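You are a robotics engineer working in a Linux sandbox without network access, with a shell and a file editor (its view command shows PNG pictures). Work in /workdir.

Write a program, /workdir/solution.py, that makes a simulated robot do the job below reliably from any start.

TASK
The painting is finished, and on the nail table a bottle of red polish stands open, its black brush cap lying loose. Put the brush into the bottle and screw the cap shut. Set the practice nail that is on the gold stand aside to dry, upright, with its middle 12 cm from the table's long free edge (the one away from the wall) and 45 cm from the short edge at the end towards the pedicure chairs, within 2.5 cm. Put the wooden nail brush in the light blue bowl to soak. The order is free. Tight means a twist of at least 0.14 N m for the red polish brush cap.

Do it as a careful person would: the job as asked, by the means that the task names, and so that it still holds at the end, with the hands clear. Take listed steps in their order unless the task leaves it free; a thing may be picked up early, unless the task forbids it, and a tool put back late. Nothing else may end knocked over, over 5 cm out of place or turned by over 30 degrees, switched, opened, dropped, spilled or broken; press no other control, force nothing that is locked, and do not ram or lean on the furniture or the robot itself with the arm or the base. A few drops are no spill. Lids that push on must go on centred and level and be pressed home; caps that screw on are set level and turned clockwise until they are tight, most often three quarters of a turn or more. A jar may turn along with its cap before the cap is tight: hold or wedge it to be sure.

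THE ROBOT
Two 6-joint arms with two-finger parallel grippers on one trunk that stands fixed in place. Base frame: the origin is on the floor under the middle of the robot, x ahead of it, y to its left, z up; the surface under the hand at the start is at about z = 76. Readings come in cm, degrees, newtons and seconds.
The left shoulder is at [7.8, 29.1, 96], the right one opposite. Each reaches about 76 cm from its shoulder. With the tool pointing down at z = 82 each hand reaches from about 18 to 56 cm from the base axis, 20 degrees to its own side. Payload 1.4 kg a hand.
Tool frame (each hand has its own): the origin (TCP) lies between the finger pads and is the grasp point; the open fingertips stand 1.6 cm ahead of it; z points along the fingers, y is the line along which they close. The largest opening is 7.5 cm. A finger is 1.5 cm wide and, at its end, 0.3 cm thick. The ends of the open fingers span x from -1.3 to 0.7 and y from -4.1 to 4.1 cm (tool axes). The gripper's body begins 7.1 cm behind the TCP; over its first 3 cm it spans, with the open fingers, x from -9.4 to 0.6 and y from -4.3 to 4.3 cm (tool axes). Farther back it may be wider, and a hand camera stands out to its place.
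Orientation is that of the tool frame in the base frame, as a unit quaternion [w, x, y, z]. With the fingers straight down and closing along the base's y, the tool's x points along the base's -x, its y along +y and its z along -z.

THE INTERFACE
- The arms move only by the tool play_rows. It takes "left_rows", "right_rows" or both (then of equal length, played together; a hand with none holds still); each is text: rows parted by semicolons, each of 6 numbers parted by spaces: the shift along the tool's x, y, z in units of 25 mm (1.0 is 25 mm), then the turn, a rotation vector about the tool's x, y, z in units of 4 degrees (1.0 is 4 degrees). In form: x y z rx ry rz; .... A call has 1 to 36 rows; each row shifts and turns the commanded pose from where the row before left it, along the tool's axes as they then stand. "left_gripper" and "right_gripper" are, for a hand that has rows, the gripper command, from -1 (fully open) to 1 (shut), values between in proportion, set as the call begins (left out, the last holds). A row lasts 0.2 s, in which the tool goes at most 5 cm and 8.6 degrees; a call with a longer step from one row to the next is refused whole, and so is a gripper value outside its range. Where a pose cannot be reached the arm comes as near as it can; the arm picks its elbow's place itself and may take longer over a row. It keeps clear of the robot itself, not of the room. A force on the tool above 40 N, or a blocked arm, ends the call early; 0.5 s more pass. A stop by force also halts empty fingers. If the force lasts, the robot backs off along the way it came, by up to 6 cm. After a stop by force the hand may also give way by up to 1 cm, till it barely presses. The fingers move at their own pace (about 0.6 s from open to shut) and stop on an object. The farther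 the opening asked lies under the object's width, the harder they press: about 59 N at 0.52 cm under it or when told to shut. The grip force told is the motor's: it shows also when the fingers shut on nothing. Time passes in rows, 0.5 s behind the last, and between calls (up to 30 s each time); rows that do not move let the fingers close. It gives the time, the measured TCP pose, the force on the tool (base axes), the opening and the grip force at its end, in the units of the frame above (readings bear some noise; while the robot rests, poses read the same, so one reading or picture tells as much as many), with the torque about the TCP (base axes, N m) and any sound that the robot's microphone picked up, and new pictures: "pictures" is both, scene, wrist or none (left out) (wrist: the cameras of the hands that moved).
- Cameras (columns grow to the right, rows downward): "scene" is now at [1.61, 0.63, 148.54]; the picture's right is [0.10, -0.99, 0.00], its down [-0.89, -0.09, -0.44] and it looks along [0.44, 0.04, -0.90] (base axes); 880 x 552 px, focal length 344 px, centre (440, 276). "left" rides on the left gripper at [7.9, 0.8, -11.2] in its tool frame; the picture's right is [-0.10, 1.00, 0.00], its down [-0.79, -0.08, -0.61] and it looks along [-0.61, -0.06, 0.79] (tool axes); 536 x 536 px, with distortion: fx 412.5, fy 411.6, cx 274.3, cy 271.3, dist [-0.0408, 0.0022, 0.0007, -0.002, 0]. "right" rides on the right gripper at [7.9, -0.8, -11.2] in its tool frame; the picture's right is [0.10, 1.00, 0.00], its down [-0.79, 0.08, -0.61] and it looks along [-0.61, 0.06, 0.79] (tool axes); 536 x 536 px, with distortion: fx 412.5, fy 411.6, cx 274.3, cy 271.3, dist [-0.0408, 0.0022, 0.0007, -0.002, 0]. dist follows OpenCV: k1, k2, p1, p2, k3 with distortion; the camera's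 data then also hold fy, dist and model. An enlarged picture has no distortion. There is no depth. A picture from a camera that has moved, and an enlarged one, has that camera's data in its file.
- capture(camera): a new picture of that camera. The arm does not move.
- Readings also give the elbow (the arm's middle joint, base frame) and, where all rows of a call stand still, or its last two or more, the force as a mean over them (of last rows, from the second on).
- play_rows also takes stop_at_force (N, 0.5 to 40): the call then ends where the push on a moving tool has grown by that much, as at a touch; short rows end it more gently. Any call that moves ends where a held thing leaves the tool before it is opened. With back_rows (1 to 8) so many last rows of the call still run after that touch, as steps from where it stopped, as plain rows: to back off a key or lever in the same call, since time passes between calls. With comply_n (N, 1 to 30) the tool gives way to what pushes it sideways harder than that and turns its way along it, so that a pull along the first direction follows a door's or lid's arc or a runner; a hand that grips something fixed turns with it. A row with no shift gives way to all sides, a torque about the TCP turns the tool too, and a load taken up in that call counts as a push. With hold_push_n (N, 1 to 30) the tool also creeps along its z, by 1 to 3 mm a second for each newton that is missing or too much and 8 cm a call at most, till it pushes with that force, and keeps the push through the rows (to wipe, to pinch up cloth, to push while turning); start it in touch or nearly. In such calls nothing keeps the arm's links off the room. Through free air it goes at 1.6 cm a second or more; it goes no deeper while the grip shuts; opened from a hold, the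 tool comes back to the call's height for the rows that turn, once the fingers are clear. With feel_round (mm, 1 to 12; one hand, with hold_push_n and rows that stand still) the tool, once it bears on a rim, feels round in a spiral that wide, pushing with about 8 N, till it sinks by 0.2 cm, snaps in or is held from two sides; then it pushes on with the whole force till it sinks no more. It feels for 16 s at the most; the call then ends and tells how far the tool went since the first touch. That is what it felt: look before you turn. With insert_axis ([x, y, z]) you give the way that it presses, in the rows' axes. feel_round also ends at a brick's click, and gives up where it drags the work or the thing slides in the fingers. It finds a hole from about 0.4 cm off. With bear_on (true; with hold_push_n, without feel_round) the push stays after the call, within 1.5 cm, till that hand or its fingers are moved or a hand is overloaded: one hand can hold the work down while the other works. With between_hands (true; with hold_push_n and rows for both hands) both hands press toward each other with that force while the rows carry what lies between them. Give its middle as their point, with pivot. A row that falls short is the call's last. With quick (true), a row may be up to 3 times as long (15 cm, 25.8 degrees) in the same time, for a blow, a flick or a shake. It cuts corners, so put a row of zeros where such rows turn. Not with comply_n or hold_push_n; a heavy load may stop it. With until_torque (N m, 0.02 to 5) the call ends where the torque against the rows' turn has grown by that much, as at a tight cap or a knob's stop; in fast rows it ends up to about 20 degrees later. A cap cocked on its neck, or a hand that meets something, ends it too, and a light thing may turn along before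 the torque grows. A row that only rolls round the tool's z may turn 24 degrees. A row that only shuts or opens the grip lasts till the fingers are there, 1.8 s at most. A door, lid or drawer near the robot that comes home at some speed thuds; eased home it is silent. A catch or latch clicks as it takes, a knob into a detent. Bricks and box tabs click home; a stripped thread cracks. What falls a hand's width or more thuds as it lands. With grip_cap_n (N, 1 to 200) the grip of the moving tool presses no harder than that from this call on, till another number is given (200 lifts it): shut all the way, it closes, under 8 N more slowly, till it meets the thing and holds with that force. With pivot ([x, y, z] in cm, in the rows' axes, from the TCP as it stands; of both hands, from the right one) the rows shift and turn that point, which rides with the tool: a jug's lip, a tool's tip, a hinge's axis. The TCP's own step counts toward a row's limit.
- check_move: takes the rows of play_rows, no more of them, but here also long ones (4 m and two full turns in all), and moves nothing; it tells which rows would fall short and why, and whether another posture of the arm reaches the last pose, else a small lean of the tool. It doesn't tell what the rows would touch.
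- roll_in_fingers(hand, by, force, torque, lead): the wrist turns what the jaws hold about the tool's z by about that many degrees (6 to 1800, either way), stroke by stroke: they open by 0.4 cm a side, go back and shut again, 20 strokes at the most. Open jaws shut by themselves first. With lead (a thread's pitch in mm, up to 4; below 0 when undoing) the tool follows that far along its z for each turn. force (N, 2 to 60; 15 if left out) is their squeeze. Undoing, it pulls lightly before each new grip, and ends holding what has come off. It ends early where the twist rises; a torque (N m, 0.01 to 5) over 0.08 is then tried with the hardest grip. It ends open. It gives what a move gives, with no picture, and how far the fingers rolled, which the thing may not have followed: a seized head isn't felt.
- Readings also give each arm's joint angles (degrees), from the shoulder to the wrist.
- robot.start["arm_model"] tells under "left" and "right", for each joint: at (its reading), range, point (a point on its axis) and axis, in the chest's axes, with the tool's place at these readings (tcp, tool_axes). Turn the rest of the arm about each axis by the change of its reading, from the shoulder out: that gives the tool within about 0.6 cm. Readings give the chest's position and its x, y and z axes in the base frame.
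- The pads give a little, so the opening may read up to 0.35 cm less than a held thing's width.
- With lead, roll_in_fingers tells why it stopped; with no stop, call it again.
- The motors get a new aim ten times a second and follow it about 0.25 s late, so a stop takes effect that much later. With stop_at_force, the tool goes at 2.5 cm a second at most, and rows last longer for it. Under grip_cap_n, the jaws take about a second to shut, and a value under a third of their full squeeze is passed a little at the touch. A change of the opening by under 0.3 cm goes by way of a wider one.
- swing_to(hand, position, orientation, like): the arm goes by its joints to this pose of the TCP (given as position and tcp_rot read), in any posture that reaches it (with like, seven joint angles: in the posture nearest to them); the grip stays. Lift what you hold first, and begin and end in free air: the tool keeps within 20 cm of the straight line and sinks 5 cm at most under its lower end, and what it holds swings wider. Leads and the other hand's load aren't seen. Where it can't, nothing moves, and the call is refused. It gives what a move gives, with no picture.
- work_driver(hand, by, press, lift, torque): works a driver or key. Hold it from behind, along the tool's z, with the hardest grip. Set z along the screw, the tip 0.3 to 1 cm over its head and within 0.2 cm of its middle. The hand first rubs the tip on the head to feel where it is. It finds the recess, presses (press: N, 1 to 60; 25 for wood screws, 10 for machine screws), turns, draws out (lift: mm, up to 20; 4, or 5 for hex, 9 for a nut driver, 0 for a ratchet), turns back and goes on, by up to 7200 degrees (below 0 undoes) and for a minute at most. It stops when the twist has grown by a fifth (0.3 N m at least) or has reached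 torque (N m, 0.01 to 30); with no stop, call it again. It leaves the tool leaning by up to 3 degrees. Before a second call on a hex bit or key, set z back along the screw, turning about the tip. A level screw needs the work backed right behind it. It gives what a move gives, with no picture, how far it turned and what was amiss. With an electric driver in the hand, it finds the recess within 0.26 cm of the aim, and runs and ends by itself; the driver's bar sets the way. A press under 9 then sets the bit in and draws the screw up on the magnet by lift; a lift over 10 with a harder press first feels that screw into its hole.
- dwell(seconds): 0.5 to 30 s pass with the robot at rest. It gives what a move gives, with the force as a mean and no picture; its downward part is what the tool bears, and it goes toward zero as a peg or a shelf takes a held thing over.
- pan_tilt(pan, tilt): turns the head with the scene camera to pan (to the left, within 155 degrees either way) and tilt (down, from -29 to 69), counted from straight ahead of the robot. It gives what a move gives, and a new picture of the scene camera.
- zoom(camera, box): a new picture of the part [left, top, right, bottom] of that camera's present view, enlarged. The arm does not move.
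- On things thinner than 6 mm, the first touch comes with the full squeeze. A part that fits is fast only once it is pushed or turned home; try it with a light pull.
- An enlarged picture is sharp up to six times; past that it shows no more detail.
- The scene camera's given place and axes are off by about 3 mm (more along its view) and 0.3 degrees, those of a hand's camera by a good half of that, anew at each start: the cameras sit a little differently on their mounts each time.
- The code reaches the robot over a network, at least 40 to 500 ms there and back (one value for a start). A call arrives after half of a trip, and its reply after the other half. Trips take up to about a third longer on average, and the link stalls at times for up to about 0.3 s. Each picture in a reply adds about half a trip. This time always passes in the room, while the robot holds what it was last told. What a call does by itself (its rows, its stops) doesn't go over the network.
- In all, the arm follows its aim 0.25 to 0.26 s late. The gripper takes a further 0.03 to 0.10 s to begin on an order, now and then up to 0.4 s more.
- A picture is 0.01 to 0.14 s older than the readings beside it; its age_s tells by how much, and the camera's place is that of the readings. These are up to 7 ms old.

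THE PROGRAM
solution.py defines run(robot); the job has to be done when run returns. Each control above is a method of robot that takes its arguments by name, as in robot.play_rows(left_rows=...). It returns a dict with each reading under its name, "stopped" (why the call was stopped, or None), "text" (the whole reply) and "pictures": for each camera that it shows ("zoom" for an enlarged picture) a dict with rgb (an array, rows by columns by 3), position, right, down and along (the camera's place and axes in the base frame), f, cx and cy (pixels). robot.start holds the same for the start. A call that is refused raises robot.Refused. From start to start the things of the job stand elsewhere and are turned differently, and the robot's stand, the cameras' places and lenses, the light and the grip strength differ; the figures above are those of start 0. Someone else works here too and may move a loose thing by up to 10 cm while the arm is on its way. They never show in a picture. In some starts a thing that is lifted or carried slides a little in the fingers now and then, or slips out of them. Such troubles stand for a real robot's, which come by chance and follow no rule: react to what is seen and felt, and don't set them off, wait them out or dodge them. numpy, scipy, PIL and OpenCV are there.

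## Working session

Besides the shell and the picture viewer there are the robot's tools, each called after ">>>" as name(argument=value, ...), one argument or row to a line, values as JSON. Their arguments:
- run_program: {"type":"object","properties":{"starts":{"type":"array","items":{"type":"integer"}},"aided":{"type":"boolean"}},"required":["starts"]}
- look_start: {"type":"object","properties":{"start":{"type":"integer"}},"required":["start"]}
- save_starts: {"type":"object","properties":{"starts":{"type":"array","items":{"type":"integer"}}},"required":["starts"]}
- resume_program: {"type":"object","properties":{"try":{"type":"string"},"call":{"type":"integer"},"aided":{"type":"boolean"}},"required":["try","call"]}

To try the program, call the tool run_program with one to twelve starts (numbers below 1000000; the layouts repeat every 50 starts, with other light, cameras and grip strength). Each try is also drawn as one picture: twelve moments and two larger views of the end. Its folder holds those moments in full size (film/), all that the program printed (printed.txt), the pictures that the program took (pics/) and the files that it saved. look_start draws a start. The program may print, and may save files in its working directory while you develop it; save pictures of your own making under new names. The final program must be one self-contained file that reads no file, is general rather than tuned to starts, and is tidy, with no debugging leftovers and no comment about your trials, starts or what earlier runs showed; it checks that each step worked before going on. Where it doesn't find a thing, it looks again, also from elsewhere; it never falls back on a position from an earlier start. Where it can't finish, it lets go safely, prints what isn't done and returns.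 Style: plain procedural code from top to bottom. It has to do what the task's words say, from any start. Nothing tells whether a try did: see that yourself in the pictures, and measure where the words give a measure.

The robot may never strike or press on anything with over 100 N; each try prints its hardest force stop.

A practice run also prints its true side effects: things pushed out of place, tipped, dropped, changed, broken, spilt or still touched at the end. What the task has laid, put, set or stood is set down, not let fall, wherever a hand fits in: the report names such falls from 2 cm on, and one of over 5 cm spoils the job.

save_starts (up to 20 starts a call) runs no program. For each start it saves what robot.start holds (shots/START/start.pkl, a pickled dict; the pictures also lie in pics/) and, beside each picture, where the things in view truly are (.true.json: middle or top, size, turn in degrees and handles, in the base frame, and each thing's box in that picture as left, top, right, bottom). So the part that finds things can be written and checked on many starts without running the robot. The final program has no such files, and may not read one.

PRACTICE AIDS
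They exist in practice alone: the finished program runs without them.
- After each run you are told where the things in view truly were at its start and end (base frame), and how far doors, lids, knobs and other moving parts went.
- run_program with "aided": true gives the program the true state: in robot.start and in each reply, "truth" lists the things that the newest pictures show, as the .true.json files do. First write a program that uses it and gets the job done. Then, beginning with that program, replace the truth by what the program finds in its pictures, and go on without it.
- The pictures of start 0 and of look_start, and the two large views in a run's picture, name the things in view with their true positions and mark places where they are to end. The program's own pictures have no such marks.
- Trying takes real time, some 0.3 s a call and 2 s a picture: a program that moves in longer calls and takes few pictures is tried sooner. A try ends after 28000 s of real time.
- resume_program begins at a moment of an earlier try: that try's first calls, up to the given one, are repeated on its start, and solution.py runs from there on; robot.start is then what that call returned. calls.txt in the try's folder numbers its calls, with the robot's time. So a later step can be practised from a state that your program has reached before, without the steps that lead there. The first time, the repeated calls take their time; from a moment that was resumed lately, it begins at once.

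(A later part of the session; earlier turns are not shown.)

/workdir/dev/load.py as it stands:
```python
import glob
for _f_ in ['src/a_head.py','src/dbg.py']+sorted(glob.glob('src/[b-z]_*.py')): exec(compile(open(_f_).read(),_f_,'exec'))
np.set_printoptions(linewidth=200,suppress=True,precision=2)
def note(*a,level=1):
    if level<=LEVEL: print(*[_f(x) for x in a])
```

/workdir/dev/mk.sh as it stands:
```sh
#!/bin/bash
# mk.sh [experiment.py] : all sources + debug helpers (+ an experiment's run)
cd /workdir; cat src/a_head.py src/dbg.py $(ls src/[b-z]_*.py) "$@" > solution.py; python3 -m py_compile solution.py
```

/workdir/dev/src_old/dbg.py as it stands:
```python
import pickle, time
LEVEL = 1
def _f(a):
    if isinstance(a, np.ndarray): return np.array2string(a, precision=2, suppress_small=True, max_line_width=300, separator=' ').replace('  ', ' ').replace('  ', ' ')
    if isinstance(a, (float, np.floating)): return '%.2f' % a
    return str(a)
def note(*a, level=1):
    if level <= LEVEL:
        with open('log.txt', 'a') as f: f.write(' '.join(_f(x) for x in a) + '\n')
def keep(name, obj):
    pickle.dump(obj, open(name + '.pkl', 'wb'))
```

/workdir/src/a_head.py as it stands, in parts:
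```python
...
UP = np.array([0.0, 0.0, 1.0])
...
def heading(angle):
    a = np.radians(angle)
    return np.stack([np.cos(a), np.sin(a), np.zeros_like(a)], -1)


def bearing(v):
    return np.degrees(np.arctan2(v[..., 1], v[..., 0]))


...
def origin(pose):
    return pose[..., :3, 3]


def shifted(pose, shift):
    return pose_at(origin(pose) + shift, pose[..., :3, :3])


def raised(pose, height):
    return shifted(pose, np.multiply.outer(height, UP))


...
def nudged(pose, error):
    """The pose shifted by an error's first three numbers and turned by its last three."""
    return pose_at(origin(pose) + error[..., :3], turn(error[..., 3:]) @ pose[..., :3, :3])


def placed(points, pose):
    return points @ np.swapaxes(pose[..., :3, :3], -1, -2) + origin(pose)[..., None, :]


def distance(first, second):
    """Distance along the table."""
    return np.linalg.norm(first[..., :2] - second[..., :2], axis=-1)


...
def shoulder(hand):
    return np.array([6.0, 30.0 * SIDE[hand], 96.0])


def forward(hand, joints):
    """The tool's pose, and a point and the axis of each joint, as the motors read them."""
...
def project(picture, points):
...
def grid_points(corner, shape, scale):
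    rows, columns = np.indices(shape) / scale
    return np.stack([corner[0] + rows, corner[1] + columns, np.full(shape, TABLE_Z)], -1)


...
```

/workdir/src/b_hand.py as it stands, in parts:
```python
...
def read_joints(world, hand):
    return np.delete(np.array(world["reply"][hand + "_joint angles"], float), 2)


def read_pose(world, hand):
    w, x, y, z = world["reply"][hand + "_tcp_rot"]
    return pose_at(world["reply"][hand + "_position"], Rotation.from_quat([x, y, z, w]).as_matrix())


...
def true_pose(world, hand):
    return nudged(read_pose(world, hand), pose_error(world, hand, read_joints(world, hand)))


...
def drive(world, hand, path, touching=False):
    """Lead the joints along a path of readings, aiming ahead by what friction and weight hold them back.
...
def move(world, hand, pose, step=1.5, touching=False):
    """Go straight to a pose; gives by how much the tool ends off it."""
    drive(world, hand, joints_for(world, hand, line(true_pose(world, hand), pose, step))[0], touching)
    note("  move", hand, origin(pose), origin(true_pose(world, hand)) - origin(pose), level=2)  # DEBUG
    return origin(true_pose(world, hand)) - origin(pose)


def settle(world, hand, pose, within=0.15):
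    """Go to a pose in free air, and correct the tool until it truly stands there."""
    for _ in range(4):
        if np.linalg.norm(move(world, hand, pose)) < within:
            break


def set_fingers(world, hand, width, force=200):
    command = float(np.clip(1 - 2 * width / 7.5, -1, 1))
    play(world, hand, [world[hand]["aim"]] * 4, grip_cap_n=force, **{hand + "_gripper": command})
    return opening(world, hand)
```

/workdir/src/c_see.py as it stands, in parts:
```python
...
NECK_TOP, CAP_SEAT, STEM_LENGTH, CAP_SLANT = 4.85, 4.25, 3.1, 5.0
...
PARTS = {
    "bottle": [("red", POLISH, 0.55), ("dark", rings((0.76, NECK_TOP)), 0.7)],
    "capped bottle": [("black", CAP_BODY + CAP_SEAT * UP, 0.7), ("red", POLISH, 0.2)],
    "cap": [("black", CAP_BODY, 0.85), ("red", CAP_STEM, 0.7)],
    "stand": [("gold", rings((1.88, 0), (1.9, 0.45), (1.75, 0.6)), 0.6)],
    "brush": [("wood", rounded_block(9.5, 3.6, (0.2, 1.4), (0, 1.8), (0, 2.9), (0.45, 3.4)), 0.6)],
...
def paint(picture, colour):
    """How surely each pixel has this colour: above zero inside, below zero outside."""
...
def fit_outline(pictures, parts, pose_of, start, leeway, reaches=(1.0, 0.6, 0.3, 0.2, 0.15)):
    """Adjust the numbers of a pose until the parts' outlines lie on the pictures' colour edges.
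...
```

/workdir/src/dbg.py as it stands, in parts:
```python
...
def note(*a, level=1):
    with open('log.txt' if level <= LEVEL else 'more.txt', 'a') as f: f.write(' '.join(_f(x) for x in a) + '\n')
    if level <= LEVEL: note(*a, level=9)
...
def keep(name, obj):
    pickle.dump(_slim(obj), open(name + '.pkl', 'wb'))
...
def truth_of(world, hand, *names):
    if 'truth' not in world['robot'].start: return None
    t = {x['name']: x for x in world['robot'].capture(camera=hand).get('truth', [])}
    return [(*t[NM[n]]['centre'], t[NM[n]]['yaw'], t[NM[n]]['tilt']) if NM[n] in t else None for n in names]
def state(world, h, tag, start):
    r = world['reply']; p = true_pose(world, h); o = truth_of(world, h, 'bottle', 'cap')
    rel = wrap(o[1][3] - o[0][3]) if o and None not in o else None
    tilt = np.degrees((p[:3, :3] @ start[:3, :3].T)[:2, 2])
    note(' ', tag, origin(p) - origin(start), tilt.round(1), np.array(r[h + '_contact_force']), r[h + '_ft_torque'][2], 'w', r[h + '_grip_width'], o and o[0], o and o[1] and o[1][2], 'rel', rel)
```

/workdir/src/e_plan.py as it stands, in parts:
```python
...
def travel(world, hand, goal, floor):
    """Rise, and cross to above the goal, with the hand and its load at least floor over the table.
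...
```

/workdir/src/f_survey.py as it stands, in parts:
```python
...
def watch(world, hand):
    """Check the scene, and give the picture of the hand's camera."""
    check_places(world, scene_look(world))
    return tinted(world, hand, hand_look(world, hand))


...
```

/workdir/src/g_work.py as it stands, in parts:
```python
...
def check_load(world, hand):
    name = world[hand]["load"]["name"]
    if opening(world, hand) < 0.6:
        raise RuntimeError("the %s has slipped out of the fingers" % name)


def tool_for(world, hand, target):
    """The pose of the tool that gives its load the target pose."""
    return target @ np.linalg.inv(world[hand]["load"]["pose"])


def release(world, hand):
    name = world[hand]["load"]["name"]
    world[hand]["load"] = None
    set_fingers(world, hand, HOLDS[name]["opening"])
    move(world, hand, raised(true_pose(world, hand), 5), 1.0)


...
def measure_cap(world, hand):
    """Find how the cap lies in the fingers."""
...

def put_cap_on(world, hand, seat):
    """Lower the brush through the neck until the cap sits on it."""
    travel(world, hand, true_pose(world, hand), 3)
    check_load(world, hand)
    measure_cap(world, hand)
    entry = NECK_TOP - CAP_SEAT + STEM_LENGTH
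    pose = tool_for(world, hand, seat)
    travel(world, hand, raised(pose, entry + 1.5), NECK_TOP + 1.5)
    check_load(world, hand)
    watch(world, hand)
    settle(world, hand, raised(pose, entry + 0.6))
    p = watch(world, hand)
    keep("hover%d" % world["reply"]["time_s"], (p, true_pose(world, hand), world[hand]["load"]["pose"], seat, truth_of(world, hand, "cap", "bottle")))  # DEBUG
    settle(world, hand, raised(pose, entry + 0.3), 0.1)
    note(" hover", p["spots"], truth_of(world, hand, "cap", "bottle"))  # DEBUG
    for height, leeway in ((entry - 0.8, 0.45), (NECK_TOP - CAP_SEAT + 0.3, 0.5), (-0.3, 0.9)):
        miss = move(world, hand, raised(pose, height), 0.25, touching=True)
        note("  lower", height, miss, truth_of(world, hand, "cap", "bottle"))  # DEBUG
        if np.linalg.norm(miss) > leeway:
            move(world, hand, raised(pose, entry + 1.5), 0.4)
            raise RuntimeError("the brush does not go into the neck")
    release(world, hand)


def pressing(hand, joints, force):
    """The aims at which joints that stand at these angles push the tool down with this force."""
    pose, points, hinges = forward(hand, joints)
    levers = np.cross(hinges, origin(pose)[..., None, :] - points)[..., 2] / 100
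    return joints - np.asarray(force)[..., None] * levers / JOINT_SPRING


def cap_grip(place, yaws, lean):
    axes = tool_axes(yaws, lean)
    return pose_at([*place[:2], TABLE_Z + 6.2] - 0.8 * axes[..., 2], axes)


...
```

View /workdir/pics/a.png

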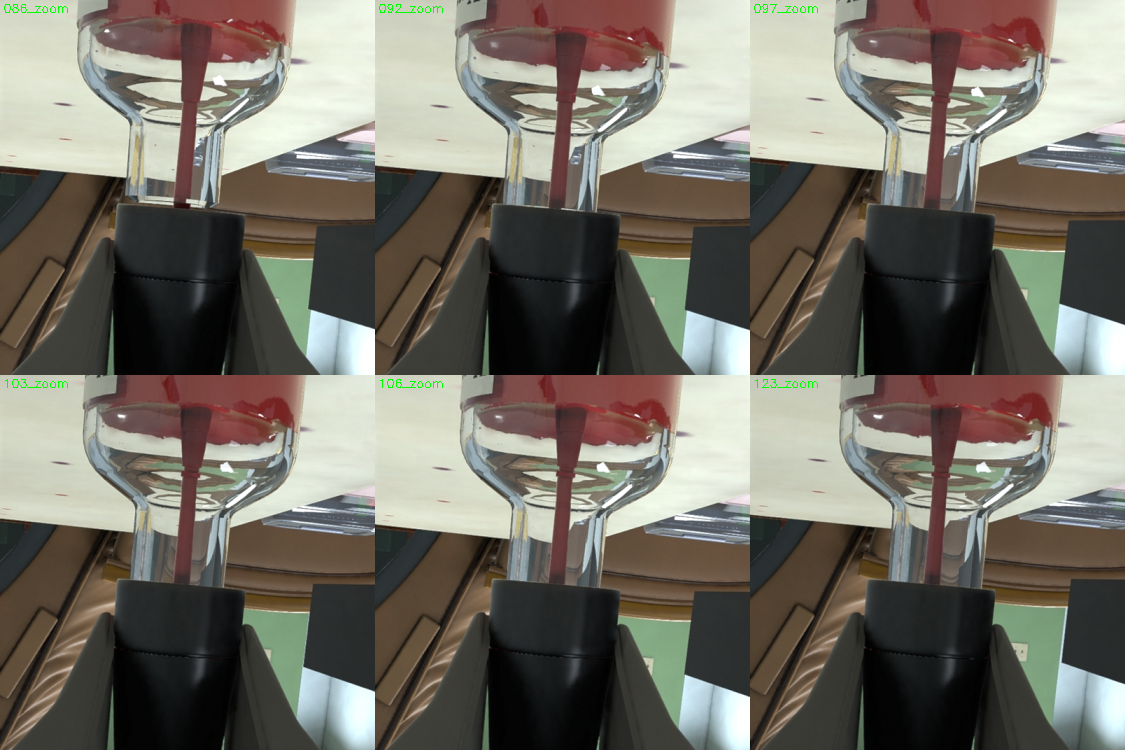

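```bash
cd /workdir && cat > dev/e6.py <<'E'
def run(robot):
    world=pickle.load(open('/workdir/runs/021_start28/w.pkl','rb')); world['robot']=robot; hand='right'
    pose=world['pose']; fwd=heading(bearing(pose[:3,2])); left=np.cross(UP,fwd); B=np.array([fwd,left,UP])
    for f,l in [(-.1,0),(-.15,-.1),(-.2,-.1),(-.25,-.1),(-.3,-.1),(-.35,-.1),(-.4,-.1),(-.45,-.1),(-.5,-.1),(-.25,-.3),(-.25,-.25),(-.25,-.2),(-.25,0),(-.25,.05),(-.25,.1)]:
        d=f*fwd+l*left
        settle(world,hand,raised(shifted(pose,d),1.3),0.1)
        a=move(world, hand, raised(shifted(pose,d), 0.8), 0.15,touching=True)+d
        b=move(world, hand, raised(shifted(pose,d), 0.3), 0.15,touching=True)+d
        note(f,l,B@a,B@b,truth_of(world,hand,'cap','bottle'))
E
dev/mk.sh dev/e6.py
```

```text
(no output)
```

>>> resume_program(
  try="021_start28",
  call=65,
  aided=true,
)

```text
start 28: the program ran to its end; ended at 189 s after 84 calls; force stops 0; side effects: polish red cap is still touched; picture: runs/023_start28/film.png
truly, at the start (base frame, cm): red polish middle [33.9, -6.3, 78.4], turned 85.0 degrees; practice nail on the gold stand middle [55.9, -21.6, 77.3], turned -172.0 degrees; nail table top [60.5, -12.5, 76.0], turned 0.0 degrees; nail brush middle [63.1, -3.1, 77.7], turned -10.0 degrees; soak bowl middle [40.2, -39.6, 78.8], turned -28.0 degrees; red polish brush cap middle [40.3, -15.1, 77.1], turned 0.0 degrees; practice nail on the grey stand middle [54.7, -28.5, 77.3], turned 0.0 degrees; pink polish brush cap middle [55.0, -5.0, 80.2], turned -90.0 degrees; coral polish brush cap middle [61.0, -12.0, 80.2], turned -70.0 degrees; practice nail on the black stand middle [55.9, -36.0, 77.3], turned 0.0 degrees; pink polish middle [55.0,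 -5.0, 78.4], turned -90.0 degrees; coral polish middle [61.0, -12.0, 78.4], turned -70.0 degrees; practice nail on the green stand middle [65.0, -25.0, 77.3], turned 0.0 degrees; practice nail on the blue stand middle [67.0, -34.0, 77.3], turned 0.0 degrees
truly, at the end (base frame, cm): red polish middle [34.0, -6.2, 78.5], turned 85.0 degrees; nail table top [60.5, -12.5, 76.0], turned 0.0 degrees; nail brush middle [63.1, -3.1, 77.7], turned -10.0 degrees; soak bowl middle [40.2, -39.6, 78.8], turned -28.0 degrees; red polish brush cap middle [33.8, -6.2, 81.2], turned 176.0 degrees; pink polish brush cap middle [55.0, -5.0, 80.2], turned -90.0 degrees; pink polish middle [55.0, -5.0, 78.4], turned -90.0 degrees; coral polish brush cap middle [61.0, -12.0, 80.2], turned -70.0 degrees; coral polish middle [61.0, -12.0, 78.4], turned -70.0 degrees; practice nail on the green stand middle [65.0, -25.0, 77.3], turned 0.0 degrees; practice nail on the black stand middle [55.9, -36.0, 77.3], turned 0.0 degrees; white buffer block middle [75.0, -8.0, 77.2], turned 25.0 degrees; practice nail on the blue stand middle [67.0, -34.0, 77.3], turned 0.0 degrees; nail lamp key middle [71.0, 15.0, 85.9], slid to -0.0 (shut 0.0, open 0.2)
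truly, parts that move: nail lamp key slides from 0 (shut) to 2 (open) mm: -0 at the start, -0 to -0 on the way, -0 at the end
```

```bash
cd /workdir && d=$(ls -d runs/* | tail -1); cat $d/log.txt
```

```text
-0.10 0 [-0.02 -0.1 0.16] [-0.07 -0.04 0.16] [(33.8, -6.2, 81.0, 178.0, 2), (33.9, -6.3, 78.4, 85.0, 0)]
-0.15 -0.10 [-0.06 -0.29 0.16] [-0.05 -0.3 0.33] [(34.0, -6.1, 81.1, 178.0, 2), (33.9, -6.3, 78.4, 85.0, 0)]
-0.20 -0.10 [-0.23 -0.15 0.1] [-0.2 -0.26 0.15] [(34.0, -6.3, 80.9, 178.0, 2), (33.9, -6.3, 78.5, 85.0, 0)]
-0.25 -0.10 [-0.22 -0.1 0.06] [-0.22 -0.14 0.12] [(33.9, -6.4, 80.9, 178.0, 2), (33.9, -6.3, 78.4, 85.0, 0)]
-0.30 -0.10 [-0.27 -0.12 0.09] [-0.18 -0.22 0.33] [(34.0, -6.2, 81.1, 176.0, 1), (33.9, -6.3, 78.4, 85.0, 0)]
-0.35 -0.10 [-0.35 -0.19 0.07] [-0.25 -0.27 0.33] [(34.0, -6.3, 81.2, 176.0, 1), (33.9, -6.3, 78.5, 85.0, 1)]
-0.40 -0.10 [-0.39 -0.07 0.08] [-0.25 -0.11 0.35] [(33.9, -6.4, 81.1, 176.0, 1), (33.9, -6.3, 78.5, 85.0, 1)]
-0.45 -0.10 [-0.49 -0.13 0.02] [-0.33 -0.15 0.31] [(34.0, -6.4, 81.2, 176.0, 1), (33.9, -6.3, 78.5, 85.0, 1)]
-0.50 -0.10 [-0.5 0.07 -0.07] [-0.4 -0.17 0.33] [(33.9, -6.4, 81.2, 176.0, 1), (33.9, -6.2, 78.5, 85.0, 2)]
-0.25 -0.30 [-0.29 -0.3 0.03] [-0.2 -0.39 0.33] [(34.2, -6.3, 81.1, 176.0, 1), (33.9, -6.3, 78.4, 85.0, 0)]
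-0.25 -0.25 [-0.36 -0.09 -0.11] [-0.18 -0.15 0.34] [(33.9, -6.2, 81.2, 176.0, 1), (33.9, -6.2, 78.5, 85.0, 3)]
-0.25 -0.20 [-0.36 0.01 -0.12] [-0.09 -0.4 0.35] [(34.2, -6.2, 81.1, 176.0, 1), (33.9, -6.3, 78.4, 85.0, 0)]
-0.25 0 [-0.28 0.17 -0.15] [-0.1 -0.17 0.37] [(34.0, -6.3, 81.2, 176.0, 1), (34.1, -6.2, 78.5, 85.0, 3)]
-0.25 0.05 [-0.3 0.14 -0.06] [-0.13 -0.06 0.36] [(33.9, -6.3, 81.2, 176.0, 1), (33.9, -6.3, 78.4, 85.0, 0)]
-0.25 0.10 [-0.25 0.16 -0.1] [-0.15 0. 0.33] [(33.8, -6.2, 81.2, 176.0, 1), (34.0, -6.2, 78.5, 85.0, 3)]
```

```bash
cd /workdir && python3 - <<'E'
s=open('src/g_work.py').read()
a=s.index('def put_cap_on'); b=s.index('def pressing')
s=s[:a]+'''def seat_cap(world, hand, pose):
    """With the brush in the bottle, dab the cap's rim on the neck here and there until it slides over it."""
    offsets = grid_points([-0.5, -0.5], (41, 41), 40).reshape(-1, 3) * [1, 1, 0]
    chance = np.exp(-(offsets ** 2).sum(1) / (2 * 0.2 ** 2))
    rim, bias = NECK_TOP - CAP_SEAT, np.zeros(3)

    def go(offset, height):
        move(world, hand, shifted(pose, offset - bias + height * UP), 0.2, touching=True)
        return origin(true_pose(world, hand)) - origin(pose)

    for _ in range(30):
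        offset = offsets[ndimage.uniform_filter(chance.reshape(41, 41), 7).argmax()]
        go(offset, rim + 0.7)
        above = go(offset, rim + 0.2)
        error = above - offset - (rim + 0.2) * UP
        bias[2] += np.clip(error[2], -0.15, 0.15)
        height = go(offset, rim - 0.35)[2]
        if height < rim - 0.15:
            height = go(offset, rim - 0.7)[2]
        note("  dab", offset[:2], above, height, truth_of(world, hand, "cap", "bottle"))  # DEBUG
        if height < rim - 0.35:
            return
        rim, bias = height, bias + 0.5 * error * [1, 1, 0]
        chance *= 1 - 0.9 * np.exp(-(distance(offsets, above) / 0.11) ** 4)


def put_cap_on(world, hand, seat):
    """Lower the brush through the neck until the cap sits on it."""
    travel(world, hand, true_pose(world, hand), 3)
    check_load(world, hand)
    measure_cap(world, hand)
    entry = NECK_TOP - CAP_SEAT + STEM_LENGTH
    pose = tool_for(world, hand, seat)
    travel(world, hand, raised(pose, entry + 1.5), NECK_TOP + 1.5)
    check_load(world, hand)
    watch(world, hand)
    settle(world, hand, raised(pose, entry + 0.6))
    p = watch(world, hand)
    keep("hover%d" % world["reply"]["time_s"], (p, true_pose(world, hand), world[hand]["load"]["pose"], seat, truth_of(world, hand, "cap", "bottle")))  # DEBUG
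    settle(world, hand, raised(pose, entry + 0.3), 0.1)
    note(" hover", p["spots"], truth_of(world, hand, "cap", "bottle"))  # DEBUG
    miss = move(world, hand, raised(pose, entry - 0.8), 0.25, touching=True)
    note("  lower", miss, truth_of(world, hand, "cap", "bottle"))  # DEBUG
    if miss[2] > 0.45:
        move(world, hand, raised(pose, entry + 1.5), 0.4)
        raise RuntimeError("the brush does not go into the neck")
    seat_cap(world, hand, pose)
    release(world, hand)


'''+s[b:]
open('src/g_work.py','w').write(s)
E
cat > dev/e6.py <<'E'
def run(robot):
    world=pickle.load(open('/workdir/runs/021_start28/w.pkl','rb')); world['robot']=robot; hand='right'
    seat_cap(world,hand,world['pose']); release(world,hand)
    place=world['things']['capped bottle']=world['things'].pop('bottle')
    az=bearing(place-shoulder(hand))
    for lean in (0,20,30,40):
        pose=cap_grip(place,az+30,lean)
        travel(world,hand,pose,9); watch(world,hand); settle(world,hand,pose,.1)
        start=true_pose(world,hand); set_fingers(world,hand,0); q=read_joints(world,hand)
        try:
            for N in (10,18,24,28,32,35,38):
                drive(world,hand,pressing(hand,q,np.linspace(N-3,N,3)),touching=True)
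                state(world,hand,'%d %d'%(lean,N),start); note('      ',world[hand]['aim']-read_joints(world,hand),np.linalg.norm(origin(forward(hand,world[hand]['aim'])[0])-origin(read_pose(world,hand))))
        except RuntimeError as e: state(world,hand,'after',start)
        drive(world, hand, np.linspace(world[hand]["aim"], q, 8), touching=True)
        set_fingers(world,hand,4.5)
E
dev/mk.sh dev/e6.py
```

```text
(no output)
```

>>> resume_program(
  try="021_start28",
  call=65,
  aided=true,
)

```text
start 28: the program ran to its end; ended at 259 s after 143 calls; force stops 0; side effects: none; picture: runs/024_start28/film.png
truly, at the start (base frame, cm): red polish middle [33.9, -6.3, 78.4], turned 85.0 degrees; practice nail on the gold stand middle [55.9, -21.6, 77.3], turned -172.0 degrees; nail table top [60.5, -12.5, 76.0], turned 0.0 degrees; nail brush middle [63.1, -3.1, 77.7], turned -10.0 degrees; soak bowl middle [40.2, -39.6, 78.8], turned -28.0 degrees; red polish brush cap middle [40.3, -15.1, 77.1], turned 0.0 degrees; practice nail on the grey stand middle [54.7, -28.5, 77.3], turned 0.0 degrees; pink polish brush cap middle [55.0, -5.0, 80.2], turned -90.0 degrees; coral polish brush cap middle [61.0, -12.0, 80.2], turned -70.0 degrees; practice nail on the black stand middle [55.9, -36.0, 77.3], turned 0.0 degrees; pink polish middle [55.0, -5.0, 78.4], turned -90.0 degrees; coral polish middle [61.0, -12.0, 78.4], turned -70.0 degrees; practice nail on the green stand middle [65.0, -25.0, 77.3], turned 0.0 degrees; practice nail on the blue stand middle [67.0, -34.0, 77.3], turned 0.0 degrees
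truly, at the end (base frame, cm): red polish middle [33.8, -6.5, 78.4], turned 86.0 degrees; practice nail on the gold stand middle [55.9, -21.6, 77.3], turned -172.0 degrees; nail table top [60.5, -12.5, 76.0], turned 0.0 degrees; nail brush middle [63.1, -3.1, 77.7], turned -10.0 degrees; soak bowl middle [40.2, -39.6, 78.8], turned -28.0 degrees; red polish brush cap middle [33.8, -6.5, 80.5], turned 175.0 degrees; pink polish brush cap middle [55.0, -5.0, 80.2], turned -90.0 degrees; pink polish middle [55.0, -5.0, 78.4], turned -90.0 degrees; coral polish brush cap middle [61.0, -12.0, 80.2], turned -70.0 degrees; coral polish middle [61.0, -12.0, 78.4], turned -70.0 degrees; practice nail on the grey stand middle [54.7, -28.5, 77.3], turned 0.0 degrees; practice nail on the green stand middle [65.0, -25.0, 77.3], turned 0.0 degrees; practice nail on the black stand middle [55.9, -36.0, 77.3], turned 0.0 degrees; white buffer block middle [75.0, -8.0, 77.2], turned 25.0 degrees; practice nail on the blue stand middle [67.0, -34.0, 77.3], turned 0.0 degrees; nail lamp key middle [71.0, 15.0, 85.9], slid to -0.0 (shut 0.0, open 0.2)
truly, parts that move: nail lamp key slides from 0 (shut) to 2 (open) mm: -0 at the start, -0 to -0 on the way, -0 at the end
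```

```bash
cd /workdir && d=$(ls -d runs/* | tail -1); grep -v ^look $d/log.txt
```

```text
  dab [0. 0.] [-0.12 -0.09 0.74] 0.66 [(34.0, -6.1, 81.2, 178.0, 2), (34.1, -6.2, 78.5, 85.0, 4)]
  dab [0.05 0.03] [-0.05 0.13 0.77] 0.60 [(33.9, -6.1, 81.1, 178.0, 2), (33.9, -6.3, 78.4, 85.0, 0)]
  dab [0.07 -0.03] [0.08 -0.11 0.81] 0.66 [(34.0, -6.2, 81.2, 178.0, 2), (34.0, -6.3, 78.5, 85.0, 3)]
  dab [0.12 0.07] [0.13 0.04 0.99] 0.61 [(34.1, -6.1, 81.1, 178.0, 2), (33.9, -6.3, 78.5, 85.0, 0)]
  dab [-0.2 0.07] [-0.06 0.12 0.94] 0.73 [(33.9, -5.9, 81.1, 175.0, 2), (33.9, -6.3, 78.5, 85.0, 1)]
  dab [-0.22 0.05] [-0.15 0.07 0.89] 0.72 [(33.8, -6.1, 81.1, 175.0, 2), (33.9, -6.3, 78.4, 85.0, 0)]
  dab [0.12 0.2] [0.05 0.14 0.84] 0.77 [(34.0, -6.0, 81.1, 175.0, 2), (34.0, -6.2, 78.5, 85.0, 1)]
  dab [-0.03 -0.25] [0.05 -0.28 0.94] 0.76 [(33.9, -6.2, 81.2, 175.0, 2), (33.9, -6.2, 78.5, 85.0, 2)]
  dab [0.25 -0.1] [0.22 -0.03 1.14] 0.75 [(34.2, -6.1, 81.2, 175.0, 2), (33.9, -6.3, 78.4, 85.0, 0)]
  dab [-0.12 -0.25] [-0.24 -0.23 0.87] 0.80 [(33.7, -6.3, 81.2, 175.0, 2), (33.9, -6.3, 78.5, 86.0, 2)]
  dab [0.22 0.18] [0.19 0.1 1.01] 0.77 [(34.0, -6.1, 81.1, 175.0, 2), (33.8, -6.3, 78.5, 86.0, 0)]
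  dab [-0.28 -0.03] [-0.23 -0.04 1.06] 0.79 [(34.0, -6.1, 81.2, 175.0, 2), (34.0, -6.3, 78.5, 86.0, 4)]
  dab [-0.08 -0.22] [-0.05 -0.21 0.93] 0.19 [(33.7, -6.3, 80.6, 175.0, 2), (33.7, -6.4, 78.5, 86.0, 2)]
  0 10 [0. 0.08 -0.17] [0.1 -0.3] [1. 0.2 10.7] -0.02 w 2.04 (33.8, -6.4, 78.4, 86.0, 0) 80.50 rel 89.00
       [0.09 3.22 1.38 -2.57 -1.61 0.] 2.79
  0 18 [-0.04 0.06 -0.26] [0.3 -0.4] [-0.7 0.1 18.9] -0.01 w 2.04 (33.8, -6.4, 78.4, 86.0, 0) 80.50 rel 89.00
       [0.09 5.21 2.26 -4.3 -2.63 0.15] 4.48
  0 24 [-0.09 0.13 -0.31] [0.4 -0.3] [1. -0.5 24.7] 0.02 w 2.04 (33.8, -6.4, 78.4, 86.0, 0) 80.50 rel 89.00
       [-0.01 6.51 3.27 -5.94 -3.37 0.21] 5.77
  0 28 [-0.17 -0.07 -0.44] [0.5 -0.2] [0. 0.3 28.4] -0.01 w 2.04 (33.8, -6.4, 78.4, 86.0, 0) 80.50 rel 89.00
       [0.07 7.5 3.41 -6.81 -3.93 0.33] 6.49
  0 32 [-0.33 -0.1 -0.71] [0.9 0.1] [2.4 1.5 31.1] 0.06 w 2.04 (33.8, -6.4, 78.4, 86.0, 0) 80.50 rel 89.00
       [0.09 8.1 3.85 -7.67 -4.39 0.24] 7.08
  0 35 [-0.39 -0.09 -0.85] [1.1 0.2] [0.7 0. 33.6] 0.04 w 2.04 (33.8, -6.4, 78.4, 86.0, 0) 80.50 rel 89.00
       [-0.01 8.65 4.36 -8.39 -4.81 0.26] 7.59
  0 38 [-0.36 -0.13 -0.87] [1.1 0.2] [-0.2 0.4 35.] 0.01 w 2.04 (33.8, -6.4, 78.4, 86.0, 0) 80.50 rel 89.00
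       [-0.03 9.29 4.76 -9.12 -5.23 0.27] 8.23
  20 10 [-0.03 -0.14 -0.12] [0.1 0.3] [-1.1 0.9 10.8] -0.03 w 2.03 (33.8, -6.5, 78.5, 86.0, 1) 80.50 rel 89.00
       [-0.04 3.19 2.03 1.54 0.24 0.15] 3.98
  20 18 [-0.14 -0.18 -0.21] [0.5 0.1] [1.3 1.4 19.9] 0.04 w 2.03 (33.8, -6.5, 78.4, 86.0, 0) 80.50 rel 88.00
       [0.06 5.18 3.34 3.12 0.74 0.12] 6.48
  20 24 [-0.41 -0.32 -0.39] [0.9 0.6] [0.8 -0.1 24.3] 0.02 w 2.03 (33.8, -6.5, 78.4, 86.0, 0) 80.50 rel 88.00
       [0.05 6.56 4. 4.03 0.89 0.11] 8.08
  20 28 [-0.58 -0.51 -0.79] [1.6 0.9] [0.2 0.1 25.5] 0.02 w 2.03 (33.8, -6.5, 78.4, 86.0, 0) 80.50 rel 88.00
       [0.15 7.06 4.61 4.67 1.09 0.11] 8.91
  20 32 [-0.66 -0.5 -0.81] [1.7 0.8] [1.7 1.3 30.] 0.09 w 2.03 (33.8, -6.5, 78.4, 86.0, 0) 80.50 rel 88.00
       [0.13 8.05 5.22 5.4 1.19 0.11] 10.12
  20 35 [-0.68 -0.54 -0.83] [1.6 0.9] [2.7 1.4 33.5] 0.04 w 2.03 (33.8, -6.5, 78.4, 86.0, 0) 80.50 rel 88.00
       [0.13 8.89 5.55 6.16 1.26 0.12] 11.01
  20 38 [-0.71 -0.55 -0.85] [1.7 1.] [-1.1 -0.8 35.8] 0.00 w 2.03 (33.8, -6.5, 78.4, 86.0, 0) 80.50 rel 88.00
       [0.13 9.54 6.18 6.61 1.34 0.24] 11.89
  30 10 [-0.09 -0.07 -0.17] [0.3 0.1] [1. 1. 12.] 0.00 w 2.02 (33.9, -6.4, 78.5, 86.0, 1) 80.50 rel 89.00
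       [-0.01 3.44 2.09 3.6 1.11 -0.06] 4.99
  30 18 [-0.25 -0.29 -0.31] [0.9 0.3] [-0.4 1.5 19.8] -0.06 w 2.02 (33.9, -6.4, 78.4, 86.0, 0) 80.50 rel 89.00
       [0.19 5.23 3.53 6.21 2.33 0.17] 8.12
  30 24 [-0.63 -0.43 -0.76] [1.6 0.7] [1. 0.3 23.] 0.06 w 2.02 (33.9, -6.4, 78.4, 86.0, 0) 80.50 rel 88.00
       [0.15 6.31 4.39 8.54 3.02 0.28] 10.07
  30 28 [-0.71 -0.47 -0.9] [1.7 0.8] [1.9 0.2 26.7] 0.00 w 2.02 (33.9, -6.4, 78.4, 86.0, 0) 80.50 rel 88.00
       [0.15 7.2 4.86 10.29 3.48 0.19] 11.56
  30 32 [-0.75 -0.49 -0.94] [1.8 0.8] [0.9 0.6 30.4] 0.05 w 2.02 (33.9, -6.4, 78.4, 86.0, 0) 80.50 rel 88.00
       [0.15 8.09 5.73 11.75 3.84 0.1] 13.12
  30 35 [-0.79 -0.53 -0.97] [1.9 0.9] [1.3 1.9 31.9] 0.05 w 2.02 (33.9, -6.4, 78.4, 86.0, 0) 80.50 rel 88.00
       [0.15 8.83 6.21 12.91 4.19 0.07] 14.25
  30 38 [-0.77 -0.62 -1.] [2.1 1.1] [-3.1 -1.4 34.6] 0.02 w 2.02 (33.9, -6.4, 78.4, 86.0, 0) 80.50 rel 88.00
       [0.25 9.48 6.79 13.88 4.53 0.12] 15.36
  40 10 [-0.24 -0.18 -0.26] [0.4 0.7] [-0.7 0.6 12.3] 0.10 w 2.03 (33.9, -6.4, 78.4, 86.0, 0) 80.50 rel 89.00
       [0.08 3.22 2.22 5.06 1.95 0.59] 5.74
  40 18 [-0.52 -0.46 -0.53] [0.9 1.2] [0.4 0.9 19.5] 0.03 w 2.03 (33.9, -6.4, 78.4, 86.0, 0) 80.50 rel 89.00
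       [0.12 5.2 3.45 9.34 3.34 0.53] 9.43
  40 24 [-0.8 -0.65 -0.97] [1.7 1.5] [-1.3 0. 21.3] 0.05 w 2.03 (33.9, -6.4, 78.4, 86.0, 0) 80.50 rel 88.00
       [0.12 6.08 4.28 12.98 4.45 0.37] 11.98
  40 28 [-0.83 -0.67 -1.04] [1.9 1.7] [-0.8 -0.1 25.1] -0.01 w 2.03 (33.9, -6.4, 78.4, 86.0, 0) 80.50 rel 88.00
       [0.12 6.96 5.19 14.97 5.19 0.2] 13.89
  40 32 [-0.88 -0.72 -1.08] [1.9 1.7] [-1.5 -0.2 28.6] 0.04 w 2.03 (33.9, -6.4, 78.4, 86.0, 0) 80.50 rel 88.00
       [0.12 8.05 5.91 17.26 5.93 0.41] 15.78
STOP right stopped in row 3 (right hand): the arm was blocked; the commanded pose is now the measured one [] [33.9 13.4 134.4 -3.2 68.4 -30.1]
  after [0.08 0.31 -0.12] [-1. -1.1] [-0.3 -0.4 2.3] 0.02 w 2.03 (34.3, -6.0, 78.5, 86.0, 2) 80.60 rel 89.00
```

```bash
cd /workdir && cat > /tmp/t.py <<'E'
exec(open('dev/load.py').read())
ims=[]
for f in sorted(glob.glob('runs/*/cap*.pkl'))[:1]:
    p,tool,held,t=pickle.load(open(f,'rb')); p['colours']=p['colours'].astype(np.float32)
    im=p['rgb'][...,::-1].copy(); im2=im.copy(); im2[paint(p,'black')>0]=(255,100,0); im2[paint(p,'red')>0]=(0,200,200)
    k=3; im,im2=[cv2.resize(i,None,fx=k,fy=k,interpolation=cv2.INTER_CUBIC) for i in (im,im2)]
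    pose_of=lambda n: tool @ nudged(np.eye(4), n) @ held
    n,s=fit_outline([p], PARTS["cap"], pose_of, np.zeros(6), [0.3, 0.1, 0.2, 1, 8, 1],(1.0, 0.6, 0.3, 0.2, 0.12, 0.08, 0.06))
    for _,pts,_ in PARTS['cap']: cv2.polylines(im2,[cv2.convexHull(((project(p,placed(pts,pose_of(n)))+.5)*k).astype(np.int32))],True,(0,255,0))
    ims+=[i[250:1450,500:1050] for i in(im,im2)]
    print(p['colours'][295,[200,215,230,260,290,305,325]])
cv2.imwrite('pics/a.png',np.hstack(ims))
E
python3 /tmp/t.py
```

```text
[[-0.    0.01 -0.05]
 [-0.01  0.07 -1.41]
 [-0.03  0.16 -1.45]
 [-0.05  0.14 -1.4 ]
 [-0.09  0.15 -1.35]
 [-0.02  0.03 -1.21]
 [-0.02 -0.01 -0.31]]
```

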